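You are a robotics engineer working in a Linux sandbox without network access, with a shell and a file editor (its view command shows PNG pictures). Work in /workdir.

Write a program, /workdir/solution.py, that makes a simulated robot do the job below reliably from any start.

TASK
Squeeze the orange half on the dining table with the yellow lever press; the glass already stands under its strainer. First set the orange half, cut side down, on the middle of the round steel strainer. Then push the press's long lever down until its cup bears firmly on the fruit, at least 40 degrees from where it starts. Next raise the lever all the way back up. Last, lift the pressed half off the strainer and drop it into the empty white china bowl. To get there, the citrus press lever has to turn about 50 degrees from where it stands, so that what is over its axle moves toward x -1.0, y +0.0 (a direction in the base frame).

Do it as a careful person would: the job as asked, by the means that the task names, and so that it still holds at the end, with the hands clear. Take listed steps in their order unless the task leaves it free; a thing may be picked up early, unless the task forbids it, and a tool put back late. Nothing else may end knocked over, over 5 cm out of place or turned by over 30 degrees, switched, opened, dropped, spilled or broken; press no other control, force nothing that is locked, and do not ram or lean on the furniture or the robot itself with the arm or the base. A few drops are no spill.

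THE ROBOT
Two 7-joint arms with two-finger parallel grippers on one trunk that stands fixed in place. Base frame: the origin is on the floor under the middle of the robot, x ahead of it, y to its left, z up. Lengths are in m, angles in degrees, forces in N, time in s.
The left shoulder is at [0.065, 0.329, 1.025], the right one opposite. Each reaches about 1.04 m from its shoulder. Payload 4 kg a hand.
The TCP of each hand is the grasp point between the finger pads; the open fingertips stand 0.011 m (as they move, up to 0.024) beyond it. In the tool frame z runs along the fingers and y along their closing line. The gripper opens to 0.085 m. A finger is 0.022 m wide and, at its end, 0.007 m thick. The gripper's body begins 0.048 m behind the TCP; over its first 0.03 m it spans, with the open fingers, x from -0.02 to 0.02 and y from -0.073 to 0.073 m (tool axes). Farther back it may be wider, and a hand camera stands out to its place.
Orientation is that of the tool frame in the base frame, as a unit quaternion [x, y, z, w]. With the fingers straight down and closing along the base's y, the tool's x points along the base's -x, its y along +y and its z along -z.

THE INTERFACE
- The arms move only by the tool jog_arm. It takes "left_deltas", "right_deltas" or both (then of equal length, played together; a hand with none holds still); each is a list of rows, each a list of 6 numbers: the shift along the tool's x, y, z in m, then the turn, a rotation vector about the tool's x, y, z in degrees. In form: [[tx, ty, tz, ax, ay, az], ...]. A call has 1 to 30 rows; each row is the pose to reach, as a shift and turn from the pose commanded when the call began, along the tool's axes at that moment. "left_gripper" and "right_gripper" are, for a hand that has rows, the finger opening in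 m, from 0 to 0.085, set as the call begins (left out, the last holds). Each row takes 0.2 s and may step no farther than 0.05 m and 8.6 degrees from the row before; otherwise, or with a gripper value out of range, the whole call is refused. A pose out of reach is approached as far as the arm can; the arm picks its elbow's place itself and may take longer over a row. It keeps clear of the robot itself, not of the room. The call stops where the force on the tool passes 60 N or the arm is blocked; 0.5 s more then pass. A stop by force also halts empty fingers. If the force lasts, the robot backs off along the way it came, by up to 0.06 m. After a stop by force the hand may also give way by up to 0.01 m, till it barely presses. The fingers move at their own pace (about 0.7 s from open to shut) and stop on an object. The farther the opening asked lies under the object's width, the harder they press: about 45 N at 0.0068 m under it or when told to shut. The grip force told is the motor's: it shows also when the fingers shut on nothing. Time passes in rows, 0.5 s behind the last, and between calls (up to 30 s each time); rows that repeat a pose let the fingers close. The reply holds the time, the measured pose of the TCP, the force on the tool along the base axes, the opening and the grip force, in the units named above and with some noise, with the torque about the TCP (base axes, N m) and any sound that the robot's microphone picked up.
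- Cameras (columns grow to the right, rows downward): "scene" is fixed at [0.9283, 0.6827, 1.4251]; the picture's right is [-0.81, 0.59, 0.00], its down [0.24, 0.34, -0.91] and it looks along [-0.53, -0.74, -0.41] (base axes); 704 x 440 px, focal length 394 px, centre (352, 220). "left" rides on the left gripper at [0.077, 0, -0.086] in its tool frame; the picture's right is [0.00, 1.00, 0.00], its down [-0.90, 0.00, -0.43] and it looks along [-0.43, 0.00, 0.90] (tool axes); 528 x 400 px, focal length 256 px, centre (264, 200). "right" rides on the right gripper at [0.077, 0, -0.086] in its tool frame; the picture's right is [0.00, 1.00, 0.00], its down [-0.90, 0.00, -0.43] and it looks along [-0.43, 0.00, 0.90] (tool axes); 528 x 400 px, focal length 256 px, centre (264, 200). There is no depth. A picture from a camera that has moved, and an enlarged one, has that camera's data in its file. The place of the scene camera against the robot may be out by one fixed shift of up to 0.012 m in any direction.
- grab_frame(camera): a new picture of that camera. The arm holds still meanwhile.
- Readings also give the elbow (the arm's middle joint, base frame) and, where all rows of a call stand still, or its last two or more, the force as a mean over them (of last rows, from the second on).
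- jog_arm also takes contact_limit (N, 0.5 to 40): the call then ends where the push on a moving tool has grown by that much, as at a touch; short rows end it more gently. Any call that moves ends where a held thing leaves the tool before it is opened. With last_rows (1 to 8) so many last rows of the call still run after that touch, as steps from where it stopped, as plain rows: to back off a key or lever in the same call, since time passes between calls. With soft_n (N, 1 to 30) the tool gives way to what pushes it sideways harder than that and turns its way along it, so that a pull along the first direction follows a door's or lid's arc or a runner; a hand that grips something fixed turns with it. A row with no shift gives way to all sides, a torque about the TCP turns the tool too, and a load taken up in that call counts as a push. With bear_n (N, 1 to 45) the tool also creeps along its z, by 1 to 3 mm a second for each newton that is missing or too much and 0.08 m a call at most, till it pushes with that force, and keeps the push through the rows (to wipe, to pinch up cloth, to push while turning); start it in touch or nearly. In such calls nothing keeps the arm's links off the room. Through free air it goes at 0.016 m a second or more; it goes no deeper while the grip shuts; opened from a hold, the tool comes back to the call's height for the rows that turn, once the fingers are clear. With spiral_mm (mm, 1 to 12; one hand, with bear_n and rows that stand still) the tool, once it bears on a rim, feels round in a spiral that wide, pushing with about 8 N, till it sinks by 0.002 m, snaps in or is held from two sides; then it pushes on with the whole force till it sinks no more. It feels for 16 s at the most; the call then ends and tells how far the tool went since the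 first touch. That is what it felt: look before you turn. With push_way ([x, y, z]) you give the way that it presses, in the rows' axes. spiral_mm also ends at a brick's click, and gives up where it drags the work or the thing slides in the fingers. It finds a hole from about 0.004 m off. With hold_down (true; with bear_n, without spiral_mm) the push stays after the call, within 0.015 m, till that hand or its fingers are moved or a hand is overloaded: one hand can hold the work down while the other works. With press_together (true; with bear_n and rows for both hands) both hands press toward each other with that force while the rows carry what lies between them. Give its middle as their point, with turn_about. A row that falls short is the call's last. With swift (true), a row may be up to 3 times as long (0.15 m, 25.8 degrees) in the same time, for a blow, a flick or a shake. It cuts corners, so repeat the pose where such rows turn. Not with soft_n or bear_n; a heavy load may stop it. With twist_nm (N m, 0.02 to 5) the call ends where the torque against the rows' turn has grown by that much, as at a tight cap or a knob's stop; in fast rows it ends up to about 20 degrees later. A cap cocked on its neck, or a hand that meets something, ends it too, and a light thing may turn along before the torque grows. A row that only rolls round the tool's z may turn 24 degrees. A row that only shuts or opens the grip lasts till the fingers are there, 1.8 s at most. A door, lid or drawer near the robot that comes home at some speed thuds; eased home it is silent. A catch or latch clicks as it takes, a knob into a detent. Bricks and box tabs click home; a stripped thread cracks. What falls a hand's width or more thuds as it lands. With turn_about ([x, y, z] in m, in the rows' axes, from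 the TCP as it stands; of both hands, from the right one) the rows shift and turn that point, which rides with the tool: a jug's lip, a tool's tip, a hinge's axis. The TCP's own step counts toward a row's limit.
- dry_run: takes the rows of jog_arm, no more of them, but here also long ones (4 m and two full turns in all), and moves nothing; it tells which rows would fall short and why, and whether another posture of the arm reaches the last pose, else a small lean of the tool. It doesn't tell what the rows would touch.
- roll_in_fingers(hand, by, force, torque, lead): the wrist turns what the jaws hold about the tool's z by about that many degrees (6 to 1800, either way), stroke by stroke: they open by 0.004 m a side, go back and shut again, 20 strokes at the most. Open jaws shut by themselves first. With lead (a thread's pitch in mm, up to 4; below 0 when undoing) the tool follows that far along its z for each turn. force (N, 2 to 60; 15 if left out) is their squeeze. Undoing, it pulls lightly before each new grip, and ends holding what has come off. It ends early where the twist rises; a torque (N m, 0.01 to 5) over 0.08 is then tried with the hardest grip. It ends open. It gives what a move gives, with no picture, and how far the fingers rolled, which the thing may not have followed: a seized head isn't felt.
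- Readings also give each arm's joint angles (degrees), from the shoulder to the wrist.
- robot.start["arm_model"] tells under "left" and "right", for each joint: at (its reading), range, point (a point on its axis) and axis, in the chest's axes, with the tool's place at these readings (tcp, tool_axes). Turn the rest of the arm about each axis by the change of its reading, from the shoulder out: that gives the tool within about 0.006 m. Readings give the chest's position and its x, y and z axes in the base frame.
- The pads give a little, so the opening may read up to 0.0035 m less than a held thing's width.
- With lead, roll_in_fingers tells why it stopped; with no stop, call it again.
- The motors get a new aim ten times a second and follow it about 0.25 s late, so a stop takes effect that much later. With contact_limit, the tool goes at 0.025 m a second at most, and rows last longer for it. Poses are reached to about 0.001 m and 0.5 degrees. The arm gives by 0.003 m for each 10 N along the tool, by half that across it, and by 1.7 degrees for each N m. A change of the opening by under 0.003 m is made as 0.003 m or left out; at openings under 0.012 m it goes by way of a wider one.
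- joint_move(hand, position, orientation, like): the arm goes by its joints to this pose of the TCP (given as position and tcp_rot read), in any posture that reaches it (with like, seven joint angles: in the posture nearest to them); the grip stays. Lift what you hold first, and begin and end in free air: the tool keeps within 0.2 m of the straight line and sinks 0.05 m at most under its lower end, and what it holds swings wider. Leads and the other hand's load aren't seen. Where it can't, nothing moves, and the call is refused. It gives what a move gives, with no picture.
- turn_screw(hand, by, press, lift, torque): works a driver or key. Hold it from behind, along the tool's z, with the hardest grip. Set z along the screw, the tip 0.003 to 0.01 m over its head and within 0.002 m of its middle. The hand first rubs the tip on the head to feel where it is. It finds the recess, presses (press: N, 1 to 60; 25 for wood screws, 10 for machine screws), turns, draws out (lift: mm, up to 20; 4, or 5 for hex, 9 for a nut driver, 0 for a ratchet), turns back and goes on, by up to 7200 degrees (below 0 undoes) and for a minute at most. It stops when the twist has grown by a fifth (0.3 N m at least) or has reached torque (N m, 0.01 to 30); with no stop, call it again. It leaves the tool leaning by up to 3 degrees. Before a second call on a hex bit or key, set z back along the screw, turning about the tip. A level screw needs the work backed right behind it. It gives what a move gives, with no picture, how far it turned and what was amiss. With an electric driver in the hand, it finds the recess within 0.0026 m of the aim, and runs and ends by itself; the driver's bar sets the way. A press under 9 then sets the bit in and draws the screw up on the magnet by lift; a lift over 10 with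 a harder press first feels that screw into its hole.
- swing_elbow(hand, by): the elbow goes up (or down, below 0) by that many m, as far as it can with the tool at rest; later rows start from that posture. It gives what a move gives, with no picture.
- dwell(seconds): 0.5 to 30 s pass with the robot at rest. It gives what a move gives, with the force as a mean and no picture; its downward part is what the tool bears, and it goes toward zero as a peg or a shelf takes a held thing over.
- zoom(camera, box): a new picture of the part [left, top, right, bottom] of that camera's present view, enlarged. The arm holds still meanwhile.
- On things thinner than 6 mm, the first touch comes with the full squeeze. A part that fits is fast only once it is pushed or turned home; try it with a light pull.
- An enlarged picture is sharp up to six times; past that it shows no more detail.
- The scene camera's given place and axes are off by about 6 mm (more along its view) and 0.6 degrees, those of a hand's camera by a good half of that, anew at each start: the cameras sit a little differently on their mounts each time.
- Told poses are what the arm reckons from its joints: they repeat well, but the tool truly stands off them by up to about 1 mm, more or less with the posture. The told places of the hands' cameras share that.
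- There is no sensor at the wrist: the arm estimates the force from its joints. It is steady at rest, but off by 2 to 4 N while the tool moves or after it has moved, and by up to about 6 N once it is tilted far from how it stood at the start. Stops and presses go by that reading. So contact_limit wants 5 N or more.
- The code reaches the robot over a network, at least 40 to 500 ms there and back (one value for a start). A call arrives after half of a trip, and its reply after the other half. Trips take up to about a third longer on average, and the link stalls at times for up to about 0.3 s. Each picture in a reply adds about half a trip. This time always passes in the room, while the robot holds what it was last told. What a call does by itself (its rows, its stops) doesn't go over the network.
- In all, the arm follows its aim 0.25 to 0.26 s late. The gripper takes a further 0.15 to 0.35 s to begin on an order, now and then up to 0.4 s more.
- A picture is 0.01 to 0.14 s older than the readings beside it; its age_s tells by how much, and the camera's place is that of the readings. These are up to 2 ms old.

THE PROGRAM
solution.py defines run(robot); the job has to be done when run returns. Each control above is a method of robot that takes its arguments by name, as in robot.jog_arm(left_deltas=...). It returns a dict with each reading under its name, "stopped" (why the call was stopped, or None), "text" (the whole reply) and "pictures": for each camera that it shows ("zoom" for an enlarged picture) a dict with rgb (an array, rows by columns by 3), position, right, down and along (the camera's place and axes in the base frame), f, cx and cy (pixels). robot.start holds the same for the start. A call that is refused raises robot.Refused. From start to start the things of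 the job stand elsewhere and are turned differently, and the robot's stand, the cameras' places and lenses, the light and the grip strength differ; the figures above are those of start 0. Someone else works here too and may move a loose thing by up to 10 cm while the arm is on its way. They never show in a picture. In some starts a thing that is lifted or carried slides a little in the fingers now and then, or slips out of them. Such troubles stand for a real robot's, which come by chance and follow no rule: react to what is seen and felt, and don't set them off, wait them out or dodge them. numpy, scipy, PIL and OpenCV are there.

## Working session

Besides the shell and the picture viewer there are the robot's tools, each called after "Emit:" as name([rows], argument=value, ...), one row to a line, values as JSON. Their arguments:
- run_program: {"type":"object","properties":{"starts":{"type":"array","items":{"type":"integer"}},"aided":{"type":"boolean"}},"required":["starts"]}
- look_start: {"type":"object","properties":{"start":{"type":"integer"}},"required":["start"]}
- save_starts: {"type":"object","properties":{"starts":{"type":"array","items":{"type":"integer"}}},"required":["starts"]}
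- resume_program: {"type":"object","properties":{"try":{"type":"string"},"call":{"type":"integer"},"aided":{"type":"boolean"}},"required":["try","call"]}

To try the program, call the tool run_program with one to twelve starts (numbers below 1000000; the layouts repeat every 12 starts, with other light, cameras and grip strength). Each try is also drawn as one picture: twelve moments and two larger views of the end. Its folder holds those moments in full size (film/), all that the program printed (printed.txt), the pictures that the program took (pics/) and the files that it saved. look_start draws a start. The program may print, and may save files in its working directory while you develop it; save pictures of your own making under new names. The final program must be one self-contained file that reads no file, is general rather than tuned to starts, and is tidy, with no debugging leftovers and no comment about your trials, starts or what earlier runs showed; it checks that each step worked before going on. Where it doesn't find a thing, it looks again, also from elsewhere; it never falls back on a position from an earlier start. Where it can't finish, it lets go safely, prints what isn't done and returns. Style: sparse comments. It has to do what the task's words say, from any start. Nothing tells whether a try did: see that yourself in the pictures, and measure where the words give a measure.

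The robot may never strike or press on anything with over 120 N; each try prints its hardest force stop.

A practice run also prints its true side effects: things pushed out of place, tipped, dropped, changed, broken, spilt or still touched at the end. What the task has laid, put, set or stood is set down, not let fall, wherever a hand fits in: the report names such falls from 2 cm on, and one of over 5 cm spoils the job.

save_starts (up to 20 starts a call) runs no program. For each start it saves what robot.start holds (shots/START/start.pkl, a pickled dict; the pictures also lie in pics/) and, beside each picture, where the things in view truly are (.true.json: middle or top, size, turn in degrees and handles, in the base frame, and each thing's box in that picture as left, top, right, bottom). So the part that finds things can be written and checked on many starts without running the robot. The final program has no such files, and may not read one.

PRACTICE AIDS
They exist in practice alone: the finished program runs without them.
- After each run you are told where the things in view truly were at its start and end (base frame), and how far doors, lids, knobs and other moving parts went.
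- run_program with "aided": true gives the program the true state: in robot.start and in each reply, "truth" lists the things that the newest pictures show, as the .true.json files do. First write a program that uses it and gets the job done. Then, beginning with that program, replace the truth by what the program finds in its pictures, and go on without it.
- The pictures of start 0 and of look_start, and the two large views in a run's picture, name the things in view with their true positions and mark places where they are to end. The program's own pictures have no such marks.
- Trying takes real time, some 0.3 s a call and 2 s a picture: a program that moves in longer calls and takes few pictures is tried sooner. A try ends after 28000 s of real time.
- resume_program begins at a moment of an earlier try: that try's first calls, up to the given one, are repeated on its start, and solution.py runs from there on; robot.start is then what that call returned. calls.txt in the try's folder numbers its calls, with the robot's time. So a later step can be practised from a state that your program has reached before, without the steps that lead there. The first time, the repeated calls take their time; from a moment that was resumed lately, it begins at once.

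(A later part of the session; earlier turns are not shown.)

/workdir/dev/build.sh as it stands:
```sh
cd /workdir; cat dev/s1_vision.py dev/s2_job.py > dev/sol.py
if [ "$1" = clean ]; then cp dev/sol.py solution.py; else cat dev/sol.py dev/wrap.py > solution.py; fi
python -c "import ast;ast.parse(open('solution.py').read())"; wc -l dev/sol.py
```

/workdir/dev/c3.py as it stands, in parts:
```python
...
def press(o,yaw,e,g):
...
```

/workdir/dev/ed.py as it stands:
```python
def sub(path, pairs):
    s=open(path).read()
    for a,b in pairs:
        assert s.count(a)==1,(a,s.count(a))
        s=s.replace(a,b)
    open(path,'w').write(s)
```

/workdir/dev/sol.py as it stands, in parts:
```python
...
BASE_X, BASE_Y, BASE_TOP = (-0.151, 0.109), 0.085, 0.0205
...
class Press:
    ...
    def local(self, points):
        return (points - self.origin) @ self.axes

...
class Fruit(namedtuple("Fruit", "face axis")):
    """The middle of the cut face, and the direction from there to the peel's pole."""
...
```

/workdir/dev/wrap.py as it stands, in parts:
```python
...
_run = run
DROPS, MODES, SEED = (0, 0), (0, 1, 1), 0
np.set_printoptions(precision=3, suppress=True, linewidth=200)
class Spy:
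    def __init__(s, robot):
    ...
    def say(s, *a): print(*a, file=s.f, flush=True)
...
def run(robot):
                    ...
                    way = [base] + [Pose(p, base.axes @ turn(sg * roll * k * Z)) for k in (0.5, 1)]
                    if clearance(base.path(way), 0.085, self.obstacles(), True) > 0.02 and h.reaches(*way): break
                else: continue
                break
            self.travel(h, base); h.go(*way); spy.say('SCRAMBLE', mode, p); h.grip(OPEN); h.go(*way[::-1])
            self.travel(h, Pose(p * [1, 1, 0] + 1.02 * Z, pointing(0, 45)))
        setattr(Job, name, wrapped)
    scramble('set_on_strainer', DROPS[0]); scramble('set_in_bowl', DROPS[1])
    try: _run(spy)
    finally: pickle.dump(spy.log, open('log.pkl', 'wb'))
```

```bash
cd /workdir && cat dev/s2_job.py | tail -n +421
```

```text
            self.failed_grasps.pop()
            return False
        near, grasp = self.grasp_way(axes)
        self.held = Fruit((self.fruit.face - grasp.position) @ axes, self.fruit.axis @ axes)
        hand.go(Pose(0.6 * near.position + 0.4 * grasp.position, axes), opening=ASTRIDE)
        if hand.feel(grasp) < 0.008:
            self.pinch()
        if not self.carrying():
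            hand.grip(ASTRIDE)
        hand.go(hand.aim.moved(0.006 * Z), near, step=0.012)
        if self.carrying():
            self.failed_grasps = []
        return self.carrying()

    def held_fruit(self, views):
        """Where the fruit sits in the carrier's fingers."""
        tool = self.carrier.pose
        guess = Fruit(tool.place(self.held.face), tool.axes @ self.held.axis)
        dent = max(0, 1 - (self.carrier.opening + 0.003) / (2 * FRUIT_RADIUS))
        fruit, seen = fit_fruit(views, guess, HELD, np.eye(3) - dent * np.outer(tool.axes[:, 1], tool.axes[:, 1]))
        return fruit if max(seen) > 0.4 else guess

    def lower(self, rest, depth):
        """Feel the held fruit down, to `depth` under where it should come to rest at most; True once it is there."""
        for force in (5, 7, 9):
            if self.carrier.feel(rest.moved(-depth * Z), force) < 1.5 * depth or not self.carrying():
                return True
        return self.carrier.pose.gap(rest)[0] < 0.025

    def set_on_strainer(self):
        hand = self.carrier
        if not (self.travel(hand, self.front_pose()) and self.carrying()):
            return
        views = self.measure_press()
        for close in (False, True):
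            fruit = self.held_fruit(views)
            rest = hand.pose.moved(self.press.strainer - fruit.face + (fruit.face[2] - fruit.foot) * Z)
            rest = Pose(rest.position, pointing(self.heading(), GRASP_TILT))
            if not (hand.go(rest.moved(0.008 * Z) if close else rest.backed(0.05), step=0.012) and self.carrying()):
                return
            if not close:
                views = [hand.look(), self.worker.look()]
        if self.lower(rest, 0.005):
            hand.grip(ASTRIDE)
        hand.go(hand.aim.moved(0.002 * Z), rest.backed(0.06), step=0.012)
        self.travel(hand, self.front_pose())

    def set_on_plate(self):
        """Set the held fruit on the front of the base plate, cut side down if the hand can turn that far.

        Otherwise it is left on its peel, leaning so that the next grasp can turn it over.
        """
        hand, spot = self.carrier, self.by_press(-0.09, 0, BASE_TOP)
        upright = [pointing(self.heading(), tilt) for tilt in range(0, GRASP_TILT + 1, 5)]
        inverted = pointing(self.heading(180), -80)
        axes = max([*upright, inverted], key=lambda a: a[2] @ self.held.axis)
        if axes[2] @ self.held.axis < 0.47:
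            axes = max(upright, key=lambda a: -(Z + 0.4 * self.press.axes[:, 0]) @ a @ self.held.axis)
        fruit = Fruit(spot, axes @ self.held.axis).resting_on(spot)
        rest = pinch_pose(fruit.face, axes, spot[2])
        over = Pose(self.by_press(-0.12, 0, 0.12), pointing(self.heading(), GRASP_TILT))
        if not self.travel(hand, over):
            return
        roll = -np.sign(hand.reading("joint angles")[-1]) * np.pi / 2 * (axes is inverted)
        way = [Pose(over.position, over.axes @ turn(roll * Z)), Pose(over.position, axes)]
        if self.carrying() and hand.go(*way, rest.moved(0.012 * Z), step=0.02) and self.lower(rest, 0.008):
            hand.grip(OPEN)
            hand.go(hand.aim.moved(0.003 * Z), rest.backed(0.04).moved(0.02 * Z), step=0.012)
        hand.go(Pose(over.position, hand.aim.axes), way[0], over)
        self.travel(hand, self.lookouts()[1])

    def find_bowl_again(self):
        """Look for the bowl around where it was last seen, then from the lookouts."""
        poses = self.lookouts()
        if self.bowl is not None:
            poses.insert(0, Pose(self.bowl - 0.11 * self.press.axes[:, 0] + 0.25 * Z, pointing(self.heading(), 35)))
        for pose in poses:
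            self.travel(self.carrier, pose)
            if self.note_bowl(self.carrier.look()):
                return
        raise Trouble("the bowl was not found")

    def set_in_bowl(self):
        hand = self.carrier
        if self.on_strainer():
            self.travel(hand, self.front_pose())
        for _ in range(3):
            over = Pose(self.bowl + 0.16 * Z, pointing(self.heading(), 12))
            if not (self.carrying() and self.travel(hand, over) and self.carrying()):
                return
            bowl = find_bowl(hand.look(), self.press.table, least=0.55)
            if bowl is not None and np.linalg.norm(bowl - self.bowl) < 0.02:
                break
            self.find_bowl_again()
        else:
            return
        self.bowl = bowl
        if hand.go(Pose(bowl + 0.095 * Z, over.axes), step=0.02) and self.lower(Pose(bowl + 0.036 * Z, over.axes), 0.014):
            hand.grip(OPEN)
        hand.go(Pose(bowl + 0.16 * Z, over.axes), step=0.02)
        self.travel(hand, Pose(bowl - 0.07 * self.press.axes[:, 0] + 0.28 * Z, pointing(self.heading(), 10)))

    def empty_hand(self):
        if self.carrying():
            self.set_on_plate()
        if self.carrying():
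            raise Trouble("the orange half can't be set down")
        if self.carrier.opening < ASTRIDE - 0.003:
            self.carrier.grip(OPEN)

    def load(self):
        if not self.fruit:
            self.search()
        for _ in range(12):
            if self.centred(0.007):
                self.steps_done = 1
                return
            if self.pick() and pointing(0, GRASP_TILT)[2] @ self.held.axis > 0.99:
                self.set_on_strainer()
            self.empty_hand()
            self.search()
        raise Trouble("the orange half would not stay on the strainer's middle")

    def unload(self):
        for _ in range(12):
            if self.in_bowl():
                self.steps_done = 4
                return
            if self.bowl is None:
                self.find_bowl_again()
            if self.pick():
                self.set_in_bowl()
            self.empty_hand()
            self.search()
        raise Trouble("the pressed half could not be brought to the bowl")

    # Working the lever

    def steady_press(self):
        """Bear down on the base plate's front, since a stiff lever would tip the press."""
        hand = self.carrier
        obstacles = self.obstacles(self.press.table + 0.03, self.press.place(np.vstack(self.press.lever(0, 12))))
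        options = [tip_at(self.by_press(-0.125, y, BASE_TOP), pointing(self.heading(yaw), tilt), 0)
                   for y, yaw, tilt in ((0.045, -40, 32), (0.04, -25, 40), (0.025, -15, 45))]
        rest = max(options, key=lambda pose: min(0.02, clearance([pose, pose.backed(0.1)], 0, obstacles)))
        self.travel(hand, rest.backed(0.15))
        hand.grip(0)
        hand.go(rest.moved(0.012 * Z))
        hand.feel(rest.moved(-0.008 * Z))
        self.bear_down()

    def bear_down(self):
        hand = self.carrier
        for _ in range(4):
            missing = 28 - hand.reading("force")[2]
            if abs(missing) < 5:
                break
            hand.play(hand.aim.path([hand.aim.moved(-0.0003 * missing * Z)], 0.003), loaded=True)

    def lever_state(self, pose=None):
        """The lever's elevation by the worker's place, and how hard it resists the finger that bears on it."""
        x, _, z = self.press.local((pose or self.worker.pose).position) - PIVOT
        elevation = np.arctan2(z, -x) - self.lever_way * np.arctan(FINGER_GAP / HANDLE_GRIP)
        up = self.press.axes @ Press.lever_axes(elevation)[1]
        return elevation, -self.lever_way * self.worker.reading("force") @ up

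    def straddle_handle(self):
        hand = self.worker
        if not self.travel(hand, self.handle_pose(self.press.elevation).backed(0.11)):
            return False
        press, seen = fit_press([hand.look()], self.press, [0.003, 0.003, 0.001, 0.01, 0.02])
        if seen["handle"] > 0.3:
            self.press = press
        astride = self.handle_pose(self.press.elevation)
        return hand.go(astride.backed(0.05)) and hand.feel(astride) < 0.005

    def engage(self, way):
        """Bring the finger to the handle that moves it down (-1) or up (1), or free both (0)."""
        elevation, self.lever_way = self.lever_state()[0], way
        self.worker.play(self.worker.aim.path([self.handle_pose(elevation)], 0.008), loaded=True)

    def swing(self, elevation):
        """Lead the handle along its arc. A stop unloads both hands, so the carrier has to bear down anew."""
        hand = self.worker
        for _ in range(3):
            start = self.lever_state(hand.aim)[0]
            arc = np.linspace(start, elevation, int(abs(elevation - start) / np.radians(1.8)) + 2)[1:]
            if hand.play(hand.aim.path([self.handle_pose(e) for e in arc]), loaded=True):
                return True
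            if self.carrier.reading("force")[2] < 12:
                self.carrier.aim = self.carrier.pose
            self.bear_down()
        return False

    def nudge(self, angle):
        return self.swing(self.lever_state(self.worker.aim)[0] + angle)

    def push_down(self):
        """Lower the lever till its cup bears firmly on the fruit, and hold it there."""
        self.engage(-1)
        if not self.swing(self.lever_top - np.radians(42)):
            return False
        elevation, friction = self.lever_state()
        force, wanted = friction, min(friction + 28, 46)
        for _ in range(20):
            if force > wanted - 3 or elevation < -np.radians(5) or not self.nudge(-LEVER_GIVE * (wanted - force)):
                break
            elevation, force = self.lever_state()
        self.link.call("dwell", seconds=2.5)
        elevation, force = self.lever_state()
        return self.lever_top - elevation > np.radians(45) and force > min(friction + 12, 38)

    def raise_lever(self):
        """Lift the lever to its stop. With the elbow above the handle, the wrist's joints share the load."""
        self.engage(1)
        for elevation in self.lever_top - np.radians([42, 25, 8]):
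            self.worker.lift_elbow(self.worker.pose.position[2] + 0.06)
            if elevation > self.lever_state()[0] and not self.swing(elevation):
                return
        friction = self.lever_state()[1]
        for _ in range(8):
            elevation, force = self.lever_state()
            missing = self.lever_top + np.radians(1) - elevation
            if missing < np.radians(0.3) or force > friction + 8 or not self.nudge(missing):
                return

    def release_press(self):
        worker, carrier = self.worker, self.carrier
        if self.lever_way:
            self.engage(0)
        worker.go(worker.pose.backed(0.11), step=0.02)
        carrier.go(carrier.pose.moved(0.012 * Z), step=0.005)
        carrier.go(carrier.pose.backed(0.14))
        carrier.grip(OPEN)
        self.travel(worker, self.watch_pose())
        self.travel(carrier, self.front_pose())

    def squeeze(self):
        for slack in np.radians([1, 1.2, 1.8, 2.4, 3]):
            self.measure_press()
            if self.steps_done == 2 and self.press.elevation > self.lever_top - slack:
                self.steps_done = 3
                return
            self.steady_press()
            if self.straddle_handle():
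                if self.steps_done == 1 and self.push_down():
                    self.steps_done = 2
                self.raise_lever()
            self.release_press()
        raise Trouble("the lever could not be worked")

    def let_go(self):
        """Set down what is carried and take both hands off the press."""
        if self.press is None:
            return
        if self.carrying():
            self.set_on_plate()
        elif self.carrier.opening < 0.01:
            self.release_press()


def run(robot):
    job = Job(robot)
    try:
        job.do()
    except (Trouble, robot.Refused) as problem:
        with suppress(robot.Refused):
            job.let_go()
        print(f"Stopped: {problem}. Not done: {'; '.join(STEPS[job.steps_done:])}.")
```

```bash
cd /workdir && sh dev/build.sh && cat dev/story.py | head -40; ls
```

```text
1099 dev/sol.py
import sys,re
for run in sys.argv[1:]:
    out=[]; last=None
    for l in open(f'/workdir/runs/{run}/trace.txt'):
        l=re.sub(r'array|np.float64','',l); l=re.sub(r'\s+',' ',l).strip()
        m=re.match(r"(find_fruit|find_in_bowl) \(\(\[(.*?)\]\), ([\d.]+), 'err', (.*)\) [\d.]+s",l)
        if m:
            p=[float(x) for x in m[2].split(',')]; e=re.findall(r'-?[\d.]+',m[4])
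            out.append('see(%.3f %.3f %.3f t%.0f%s)'%(*p,float(m[3]),(' e%.0f t%s'%(max(abs(float(x)) for x in e[:3]),e[3]) if e else ''))); continue
        if l.startswith('find_fruit None'): out.append('none'); continue
        if l.startswith('SCRAMBLE'): out.append('DROP'+l[9]); continue
        if ' dry ' in l: out.append('short'); continue
        m=re.match(r"(\d+) ([\d.]+) ([lr]) (\S+) .* w ([\d.]+) ([\d.]+) q \[.*?\](.*)",l)
        if m:
            f=m[4].split('<'); tag=f[0]
            if tag=='pinch':
                if last=='pinch': out.pop()
                out.append('pinch#%s:%.0fN'%(m[1],float(m[6])))
            elif tag!=last and tag in('set_on_plate','set_on_strainer','set_in_bowl','steady_press','release_press','let_go','find_bowl_again') and not (out and out[-1].startswith(tag)): out.append(tag+'#'+m[1])
            if 'left the tool' in m[7]: out.append('LOST#'+m[1])
            if 'passed' in m[7] or 'blocked' in m[7]: out.append('FORCE#'+m[1])
            if 'thud' in m[7]: out.append('thud')
            last=tag
    s=' '.join(out); s=re.sub(r'(short )+','short ',s)
    print(run+':',s)
dev
pics
runs
shots
solution.py
start0
v
```

Emit:
run_program(starts=[36,37,38,39,40,41,42,43,44,45,46,47])

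```text
start 36: the program ran to its end; ended at 167 s after 88 calls; force stops 0; side effects: none; picture: runs/028_start36/film.png
truly, at the start (base frame, m): orange half middle [0.49, 0.046, 0.806], turned -8.0 degrees; citrus press strainer top [0.68, -0.17, 0.96], turned -90.0 degrees; citrus press lever middle [0.691, -0.17, 1.131], turned to 0.5 degrees (shut 0.0, open 60.0); china bowl middle [0.711, 0.047, 0.829], turned -169.0 degrees; china lid middle [0.65, 0.36, 0.84], turned -180.0 degrees; juice glass middle [0.68, -0.17, 0.858], turned 180.0 degrees
truly, at the end (base frame, m): orange half middle [0.703, 0.05, 0.809], turned -10.0 degrees; citrus press strainer top [0.68, -0.17, 0.96], turned -90.0 degrees; citrus press lever middle [0.691, -0.17, 1.132], turned to 0.1 degrees (shut 0.0, open 60.0); china bowl middle [0.711, 0.048, 0.829], turned -169.0 degrees; juice glass middle [0.68, -0.17, 0.858], turned -180.0 degrees; citrus press middle [0.66, -0.17, 0.908], turned -90.0 degrees; peach middle [0.962, 0.068, 0.918], turned 85.0 degrees; peach middle [1.014, 0.055, 0.968], turned -85.0 degrees; peach middle [0.987, 0.138, 0.917], turned 72.0 degrees; china lid middle [0.65, 0.36, 0.84], turned -180.0 degrees; peach middle [1.013, 0.009, 0.915], turned -40.0 degrees; peach middle [1.038, 0.13, 0.976], turned 62.0 degrees; peach middle [1.036, 0.078, 0.901], turned -49.0 degrees; terracotta bowl middle [1.035, 0.08, 0.902], turned -168.0 degrees
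truly, parts that move: citrus press lever turns from 0 (shut) to 60 (open) degrees: 0.5 at the start, -0 to 60 on the way, 0.1 at the end

start 37: the program ran to its end; ended at 180 s after 89 calls; force stops 0; side effects: none; picture: runs/028_start37/film.png
truly, at the start (base frame, m): orange half middle [0.499, 0.177, 0.806], turned 140.0 degrees; citrus press strainer top [0.68, -0.07, 0.96], turned -90.0 degrees; citrus press lever middle [0.691, -0.07, 1.131], turned to 0.5 degrees (shut 0.0, open 60.0); china bowl middle [0.677, 0.255, 0.829], turned 93.0 degrees; china lid middle [0.65, 0.46, 0.84], turned -180.0 degrees
truly, at the end (base frame, m): orange half middle [0.669, 0.257, 0.809], turned 141.0 degrees; citrus press strainer top [0.68, -0.069, 0.96], turned -90.0 degrees; citrus press lever middle [0.691, -0.069, 1.132], turned to 0.1 degrees (shut 0.0, open 60.0); china bowl middle [0.676, 0.256, 0.829], turned 93.0 degrees; juice glass middle [0.68, -0.069, 0.858], turned -180.0 degrees; china lid middle [0.65, 0.46, 0.84], turned -180.0 degrees; citrus press middle [0.66, -0.069, 0.908], turned -90.0 degrees; peach middle [0.962, 0.168, 0.918], turned 85.0 degrees; peach middle [0.987, 0.238, 0.917], turned 72.0 degrees; peach middle [1.014, 0.155, 0.968], turned -85.0 degrees; peach middle [1.038, 0.23, 0.976], turned 62.0 degrees
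truly, parts that move: citrus press lever turns from 0 (shut) to 60 (open) degrees: 0.5 at the start, -0 to 60 on the way, 0.1 at the end

start 38: the program ran to its end; ended at 175 s after 89 calls; force stops 0; side effects: none; picture: runs/028_start38/film.png
truly, at the start (base frame, m): orange half middle [0.505, 0.115, 0.806], turned 20.0 degrees; citrus press strainer top [0.68, -0.07, 0.96], turned -90.0 degrees; citrus press lever middle [0.691, -0.07, 1.131], turned to 0.5 degrees (shut 0.0, open 60.0); china bowl middle [0.699, 0.239, 0.829], turned -9.0 degrees; china lid middle [0.65, 0.46, 0.84], turned -180.0 degrees
truly, at the end (base frame, m): orange half middle [0.691, 0.242, 0.809], turned 20.0 degrees; citrus press strainer top [0.681, -0.07, 0.96], turned -90.0 degrees; citrus press lever middle [0.693, -0.07, 1.132], turned to 0.1 degrees (shut 0.0, open 60.0); china bowl middle [0.699, 0.24, 0.829], turned -9.0 degrees; juice glass middle [0.681, -0.07, 0.858], turned -179.0 degrees; citrus press middle [0.661, -0.07, 0.908], turned -90.0 degrees; china lid middle [0.65, 0.46, 0.84], turned -180.0 degrees; peach middle [0.962, 0.168, 0.918], turned 85.0 degrees; peach middle [0.987, 0.238, 0.917], turned 72.0 degrees; peach middle [1.014, 0.155, 0.968], turned -85.0 degrees; peach middle [1.037, 0.23, 0.976], turned 62.0 degrees; peach middle [1.013, 0.109, 0.915], turned -40.0 degrees; peach middle [1.036, 0.178, 0.901], turned -49.0 degrees; terracotta bowl middle [1.035, 0.18, 0.902], turned -168.0 degrees
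truly, parts that move: citrus press lever turns from 0 (shut) to 60 (open) degrees: 0.5 at the start, 0 to 60 on the way, 0.1 at the end

start 39: the program ran to its end; ended at 183 s after 89 calls; force stops 0; side effects: none; picture: runs/028_start39/film.png
truly, at the start (base frame, m): orange half middle [0.522, 0.283, 0.806], turned -56.0 degrees; citrus press strainer top [0.68, -0.07, 0.96], turned -90.0 degrees; citrus press lever middle [0.691, -0.07, 1.131], turned to 0.5 degrees (shut 0.0, open 60.0); china bowl middle [0.725, 0.169, 0.829], turned -87.0 degrees; china lid middle [0.65, 0.46, 0.84], turned -180.0 degrees
truly, at the end (base frame, m): orange half middle [0.724, 0.171, 0.809], turned -71.0 degrees; citrus press strainer top [0.68, -0.07, 0.96], turned -90.0 degrees; citrus press lever middle [0.691, -0.07, 1.132], turned to 0.1 degrees (shut 0.0, open 60.0); china bowl middle [0.725, 0.169, 0.829], turned -87.0 degrees; juice glass middle [0.68, -0.07, 0.858], turned -180.0 degrees; peach middle [0.962, 0.168, 0.918], turned 85.0 degrees; citrus press middle [0.66, -0.07, 0.908], turned -90.0 degrees; peach middle [0.987, 0.238, 0.917], turned 72.0 degrees; peach middle [1.013, 0.155, 0.968], turned -85.0 degrees; peach middle [1.013, 0.109, 0.915], turned -40.0 degrees; china lid middle [0.65, 0.46, 0.84], turned -180.0 degrees; peach middle [1.038, 0.23, 0.976], turned 62.0 degrees; peach middle [1.036, 0.178, 0.901], turned -49.0 degrees; terracotta bowl middle [1.035, 0.18, 0.902], turned -168.0 degrees; peach middle [1.058, 0.248, 0.91], turned -156.0 degrees; wooden riser middle [1.035, 0.18, 0.824], turned -180.0 degrees
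truly, parts that move: citrus press lever turns from 0 (shut) to 60 (open) degrees: 0.5 at the start, -0 to 60 on the way, 0.1 at the end

start 40: the program ran to its end; ended at 191 s after 96 calls; force stops 0; side effects: none; picture: runs/028_start40/film.png
truly, at the start (base frame, m): orange half middle [0.509, 0.108, 0.806], turned -98.0 degrees; citrus press strainer top [0.68, -0.17, 0.96], turned -90.0 degrees; citrus press lever middle [0.691, -0.17, 1.131], turned to 0.5 degrees (shut 0.0, open 60.0); china bowl middle [0.701, 0.049, 0.829], turned -10.0 degrees; china lid middle [0.65, 0.36, 0.84], turned -180.0 degrees; juice glass middle [0.68, -0.17, 0.858], turned 180.0 degrees
truly, at the end (base frame, m): orange half middle [0.695, 0.046, 0.809], turned -99.0 degrees; citrus press strainer top [0.68, -0.17, 0.96], turned -90.0 degrees; citrus press lever middle [0.69, -0.17, 1.131], turned to 0.8 degrees (shut 0.0, open 60.0); china bowl middle [0.701, 0.048, 0.829], turned -10.0 degrees; juice glass middle [0.68, -0.17, 0.858], turned -180.0 degrees; citrus press middle [0.66, -0.17, 0.908], turned -90.0 degrees; peach middle [0.962, 0.068, 0.918], turned 85.0 degrees; peach middle [1.014, 0.055, 0.968], turned -85.0 degrees; peach middle [0.987, 0.138, 0.917], turned 72.0 degrees; china lid middle [0.65, 0.36, 0.84], turned -180.0 degrees; peach middle [1.013, 0.009, 0.915], turned -40.0 degrees; peach middle [1.038, 0.13, 0.976], turned 62.0 degrees; peach middle [1.036, 0.078, 0.901], turned -49.0 degrees; terracotta bowl middle [1.035, 0.08, 0.902], turned -168.0 degrees
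truly, parts that move: citrus press lever turns from 0 (shut) to 60 (open) degrees: 0.5 at the start, 0.1 to 60 on the way, 0.8 at the end

start 41: the program ran to its end; ended at 162 s after 92 calls; force stops 0; side effects: none; picture: runs/028_start41/film.png
truly, at the start (base frame, m): orange half middle [0.505, 0.124, 0.806], turned -107.0 degrees; citrus press strainer top [0.68, -0.07, 0.96], turned -90.0 degrees; citrus press lever middle [0.691, -0.07, 1.131], turned to 0.5 degrees (shut 0.0, open 60.0); china bowl middle [0.665, 0.21, 0.829], turned -180.0 degrees; china lid middle [0.65, 0.46, 0.84], turned -180.0 degrees
truly, at the end (base frame, m): orange half middle [0.657, 0.206, 0.809], turned -109.0 degrees; citrus press strainer top [0.68, -0.07, 0.96], turned -90.0 degrees; citrus press lever middle [0.69, -0.07, 1.131], turned to 0.7 degrees (shut 0.0, open 60.0); china bowl middle [0.664, 0.208, 0.829], turned -180.0 degrees; juice glass middle [0.68, -0.07, 0.858], turned -180.0 degrees; citrus press middle [0.66, -0.07, 0.908], turned -90.0 degrees; china lid middle [0.65, 0.46, 0.84], turned -180.0 degrees; peach middle [0.962, 0.168, 0.918], turned 85.0 degrees; peach middle [0.987, 0.238, 0.917], turned 72.0 degrees; peach middle [1.013, 0.155, 0.968], turned -85.0 degrees
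truly, parts that move: citrus press lever turns from 0 (shut) to 60 (open) degrees: 0.5 at the start, -0 to 60 on the way, 0.7 at the end

start 42: the program ran to its end; ended at 157 s after 87 calls; force stops 0; side effects: none; picture: runs/028_start42/film.png
truly, at the start (base frame, m): orange half middle [0.513, 0.195, 0.806], turned -111.0 degrees; citrus press strainer top [0.68, -0.07, 0.96], turned -90.0 degrees; citrus press lever middle [0.691, -0.07, 1.131], turned to 0.5 degrees (shut 0.0, open 60.0); china bowl middle [0.709, 0.215, 0.829], turned -81.0 degrees; china lid middle [0.65, 0.46, 0.84], turned -180.0 degrees
truly, at the end (base frame, m): orange half middle [0.7, 0.213, 0.809], turned -113.0 degrees; citrus press strainer top [0.68, -0.07, 0.96], turned -90.0 degrees; citrus press lever middle [0.691, -0.07, 1.132], turned to 0.1 degrees (shut 0.0, open 60.0); china bowl middle [0.708, 0.215, 0.829], turned -81.0 degrees; juice glass middle [0.68, -0.07, 0.858], turned -180.0 degrees; citrus press middle [0.66, -0.07, 0.908], turned -90.0 degrees; china lid middle [0.65, 0.46, 0.84], turned -180.0 degrees; peach middle [0.962, 0.168, 0.918], turned 85.0 degrees; peach middle [0.988, 0.238, 0.917], turned 72.0 degrees; peach middle [1.013, 0.155, 0.968], turned -85.0 degrees; peach middle [1.038, 0.23, 0.976], turned 62.0 degrees; peach middle [1.013, 0.109, 0.915], turned -40.0 degrees; peach middle [1.036, 0.178, 0.901], turned -49.0 degrees; terracotta bowl middle [1.035, 0.18, 0.902], turned -168.0 degrees
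truly, parts that move: citrus press lever turns from 0 (shut) to 60 (open) degrees: 0.5 at the start, -0 to 60 on the way, 0.1 at the end

start 43: the program ran to its end; ended at 173 s after 87 calls; force stops 0; side effects: none; picture: runs/028_start43/film.png
truly, at the start (base frame, m): orange half middle [0.502, 0.104, 0.806], turned -121.0 degrees; citrus press strainer top [0.68, -0.12, 0.96], turned -90.0 degrees; citrus press lever middle [0.691, -0.12, 1.131], turned to 0.5 degrees (shut 0.0, open 60.0); china bowl middle [0.669, 0.184, 0.829], turned -178.0 degrees; china lid middle [0.65, 0.41, 0.84], turned -180.0 degrees
truly, at the end (base frame, m): orange half middle [0.666, 0.184, 0.809], turned -122.0 degrees; citrus press strainer top [0.68, -0.12, 0.96], turned -90.0 degrees; citrus press lever middle [0.691, -0.12, 1.132], turned to 0.1 degrees (shut 0.0, open 60.0); china bowl middle [0.669, 0.184, 0.829], turned -178.0 degrees; juice glass middle [0.68, -0.12, 0.858], turned -180.0 degrees; citrus press middle [0.66, -0.12, 0.908], turned -90.0 degrees; china lid middle [0.65, 0.41, 0.84], turned -180.0 degrees; peach middle [0.962, 0.118, 0.918], turned 85.0 degrees; peach middle [0.987, 0.188, 0.917], turned 72.0 degrees; peach middle [1.014, 0.105, 0.968], turned -85.0 degrees; peach middle [1.038, 0.18, 0.976], turned 62.0 degrees
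truly, parts that move: citrus press lever turns from 0 (shut) to 60 (open) degrees: 0.5 at the start, -0 to 60 on the way, 0.1 at the end

start 44: the program ran to its end; ended at 173 s after 93 calls; force stops 0; side effects: none; picture: runs/028_start44/film.png
truly, at the start (base frame, m): orange half middle [0.485, 0.126, 0.806], turned -92.0 degrees; citrus press strainer top [0.68, -0.12, 0.96], turned -90.0 degrees; citrus press lever middle [0.691, -0.12, 1.131], turned to 0.5 degrees (shut 0.0, open 60.0); china bowl middle [0.741, 0.086, 0.829], turned 90.0 degrees; china lid middle [0.65, 0.41, 0.84], turned -180.0 degrees
truly, at the end (base frame, m): orange half middle [0.737, 0.089, 0.81], turned -87.0 degrees; citrus press strainer top [0.68, -0.12, 0.96], turned -90.0 degrees; citrus press lever middle [0.691, -0.12, 1.132], turned to 0.2 degrees (shut 0.0, open 60.0); china bowl middle [0.741, 0.086, 0.829], turned 90.0 degrees; juice glass middle [0.68, -0.12, 0.858], turned -180.0 degrees; citrus press middle [0.66, -0.12, 0.908], turned -90.0 degrees; peach middle [0.962, 0.118, 0.918], turned 85.0 degrees; peach middle [1.014, 0.105, 0.968], turned -85.0 degrees; peach middle [0.987, 0.188, 0.917], turned 72.0 degrees; peach middle [1.013, 0.059, 0.915], turned -40.0 degrees; peach middle [1.038, 0.18, 0.976], turned 62.0 degrees; peach middle [1.036, 0.128, 0.901], turned -49.0 degrees; terracotta bowl middle [1.035, 0.13, 0.902], turned -168.0 degrees; china lid middle [0.65, 0.41, 0.84], turned -180.0 degrees; wooden riser middle [1.035, 0.13, 0.824], turned -180.0 degrees; peach middle [1.087, 0.134, 0.97], turned -176.0 degrees
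truly, parts that move: citrus press lever turns from 0 (shut) to 60 (open) degrees: 0.5 at the start, -0 to 60 on the way, 0.2 at the end

start 45: the program ran to its end; ended at 154 s after 85 calls; force stops 0; side effects: none; picture: runs/028_start45/film.png
truly, at the start (base frame, m): orange half middle [0.498, 0.028, 0.806], turned 154.0 degrees; citrus press strainer top [0.68, -0.12, 0.96], turned -90.0 degrees; citrus press lever middle [0.691, -0.12, 1.131], turned to 0.5 degrees (shut 0.0, open 60.0); china bowl middle [0.595, 0.193, 0.829], turned 177.0 degrees; china lid middle [0.65, 0.41, 0.84], turned -180.0 degrees
truly, at the end (base frame, m): orange half middle [0.586, 0.191, 0.809], turned 154.0 degrees; citrus press strainer top [0.68, -0.12, 0.96], turned -90.0 degrees; citrus press lever middle [0.691, -0.12, 1.132], turned to 0.1 degrees (shut 0.0, open 60.0); china bowl middle [0.593, 0.192, 0.829], turned 177.0 degrees; juice glass middle [0.68, -0.12, 0.858], turned -180.0 degrees; citrus press middle [0.66, -0.12, 0.908], turned -90.0 degrees; china lid middle [0.65, 0.41, 0.84], turned -180.0 degrees
truly, parts that move: citrus press lever turns from 0 (shut) to 60 (open) degrees: 0.5 at the start, -0 to 60 on the way, 0.1 at the end

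start 46: the program ran to its end; ended at 163 s after 88 calls; force stops 0; side effects: none; picture: runs/028_start46/film.png
truly, at the start (base frame, m): orange half middle [0.509, 0.215, 0.806], turned 28.0 degrees; citrus press strainer top [0.68, -0.07, 0.96], turned -90.0 degrees; citrus press lever middle [0.691, -0.07, 1.131], turned to 0.5 degrees (shut 0.0, open 60.0); china bowl middle [0.697, 0.152, 0.829], turned -174.0 degrees; china lid middle [0.65, 0.46, 0.84], turned -180.0 degrees
truly, at the end (base frame, m): orange half middle [0.694, 0.151, 0.81], turned 27.0 degrees; citrus press strainer top [0.68, -0.07, 0.96], turned -90.0 degrees; citrus press lever middle [0.691, -0.07, 1.132], turned to 0.1 degrees (shut 0.0, open 60.0); china bowl middle [0.697, 0.152, 0.829], turned -174.0 degrees; juice glass middle [0.68, -0.07, 0.858], turned -180.0 degrees; citrus press middle [0.66, -0.07, 0.908], turned -90.0 degrees; peach middle [0.962, 0.168, 0.918], turned 85.0 degrees; peach middle [1.014, 0.155, 0.968], turned -85.0 degrees; peach middle [0.987, 0.238, 0.917], turned 72.0 degrees; china lid middle [0.65, 0.46, 0.84], turned -180.0 degrees; peach middle [1.013, 0.109, 0.915], turned -40.0 degrees; peach middle [1.038, 0.23, 0.976], turned 62.0 degrees; peach middle [1.036, 0.178, 0.901], turned -49.0 degrees; terracotta bowl middle [1.035, 0.18, 0.902], turned -168.0 degrees
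truly, parts that move: citrus press lever turns from 0 (shut) to 60 (open) degrees: 0.5 at the start, 0 to 60 on the way, 0.1 at the end

start 47: the program ran to its end; ended at 154 s after 91 calls; force stops 0; side effects: none; picture: runs/028_start47/film.png
truly, at the start (base frame, m): orange half middle [0.517, 0.097, 0.806], turned -153.0 degrees; citrus press strainer top [0.68, -0.17, 0.96], turned -90.0 degrees; citrus press lever middle [0.691, -0.17, 1.131], turned to 0.5 degrees (shut 0.0, open 60.0); china bowl middle [0.714, 0.077, 0.829], turned 97.0 degrees; china lid middle [0.65, 0.36, 0.84], turned -180.0 degrees; juice glass middle [0.68, -0.17, 0.858], turned 180.0 degrees
truly, at the end (base frame, m): orange half middle [0.704, 0.078, 0.809], turned -153.0 degrees; citrus press strainer top [0.68, -0.17, 0.96], turned -90.0 degrees; citrus press lever middle [0.691, -0.17, 1.132], turned to 0.1 degrees (shut 0.0, open 60.0); china bowl middle [0.713, 0.078, 0.829], turned 97.0 degrees; juice glass middle [0.68, -0.17, 0.858], turned -180.0 degrees; citrus press middle [0.66, -0.17, 0.908], turned -90.0 degrees; peach middle [0.962, 0.068, 0.918], turned 85.0 degrees; peach middle [0.987, 0.138, 0.917], turned 72.0 degrees; china lid middle [0.65, 0.36, 0.84], turned -180.0 degrees; peach middle [1.013, 0.055, 0.968], turned -85.0 degrees; peach middle [1.013, 0.009, 0.915], turned -40.0 degrees; peach middle [1.038, 0.13, 0.976], turned 62.0 degrees; peach middle [1.036, 0.078, 0.901], turned -49.0 degrees; terracotta bowl middle [1.035, 0.08, 0.902], turned -168.0 degrees
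truly, parts that move: citrus press lever turns from 0 (shut) to 60 (open) degrees: 0.5 at the start, -0 to 60 on the way, 0.1 at the end
```

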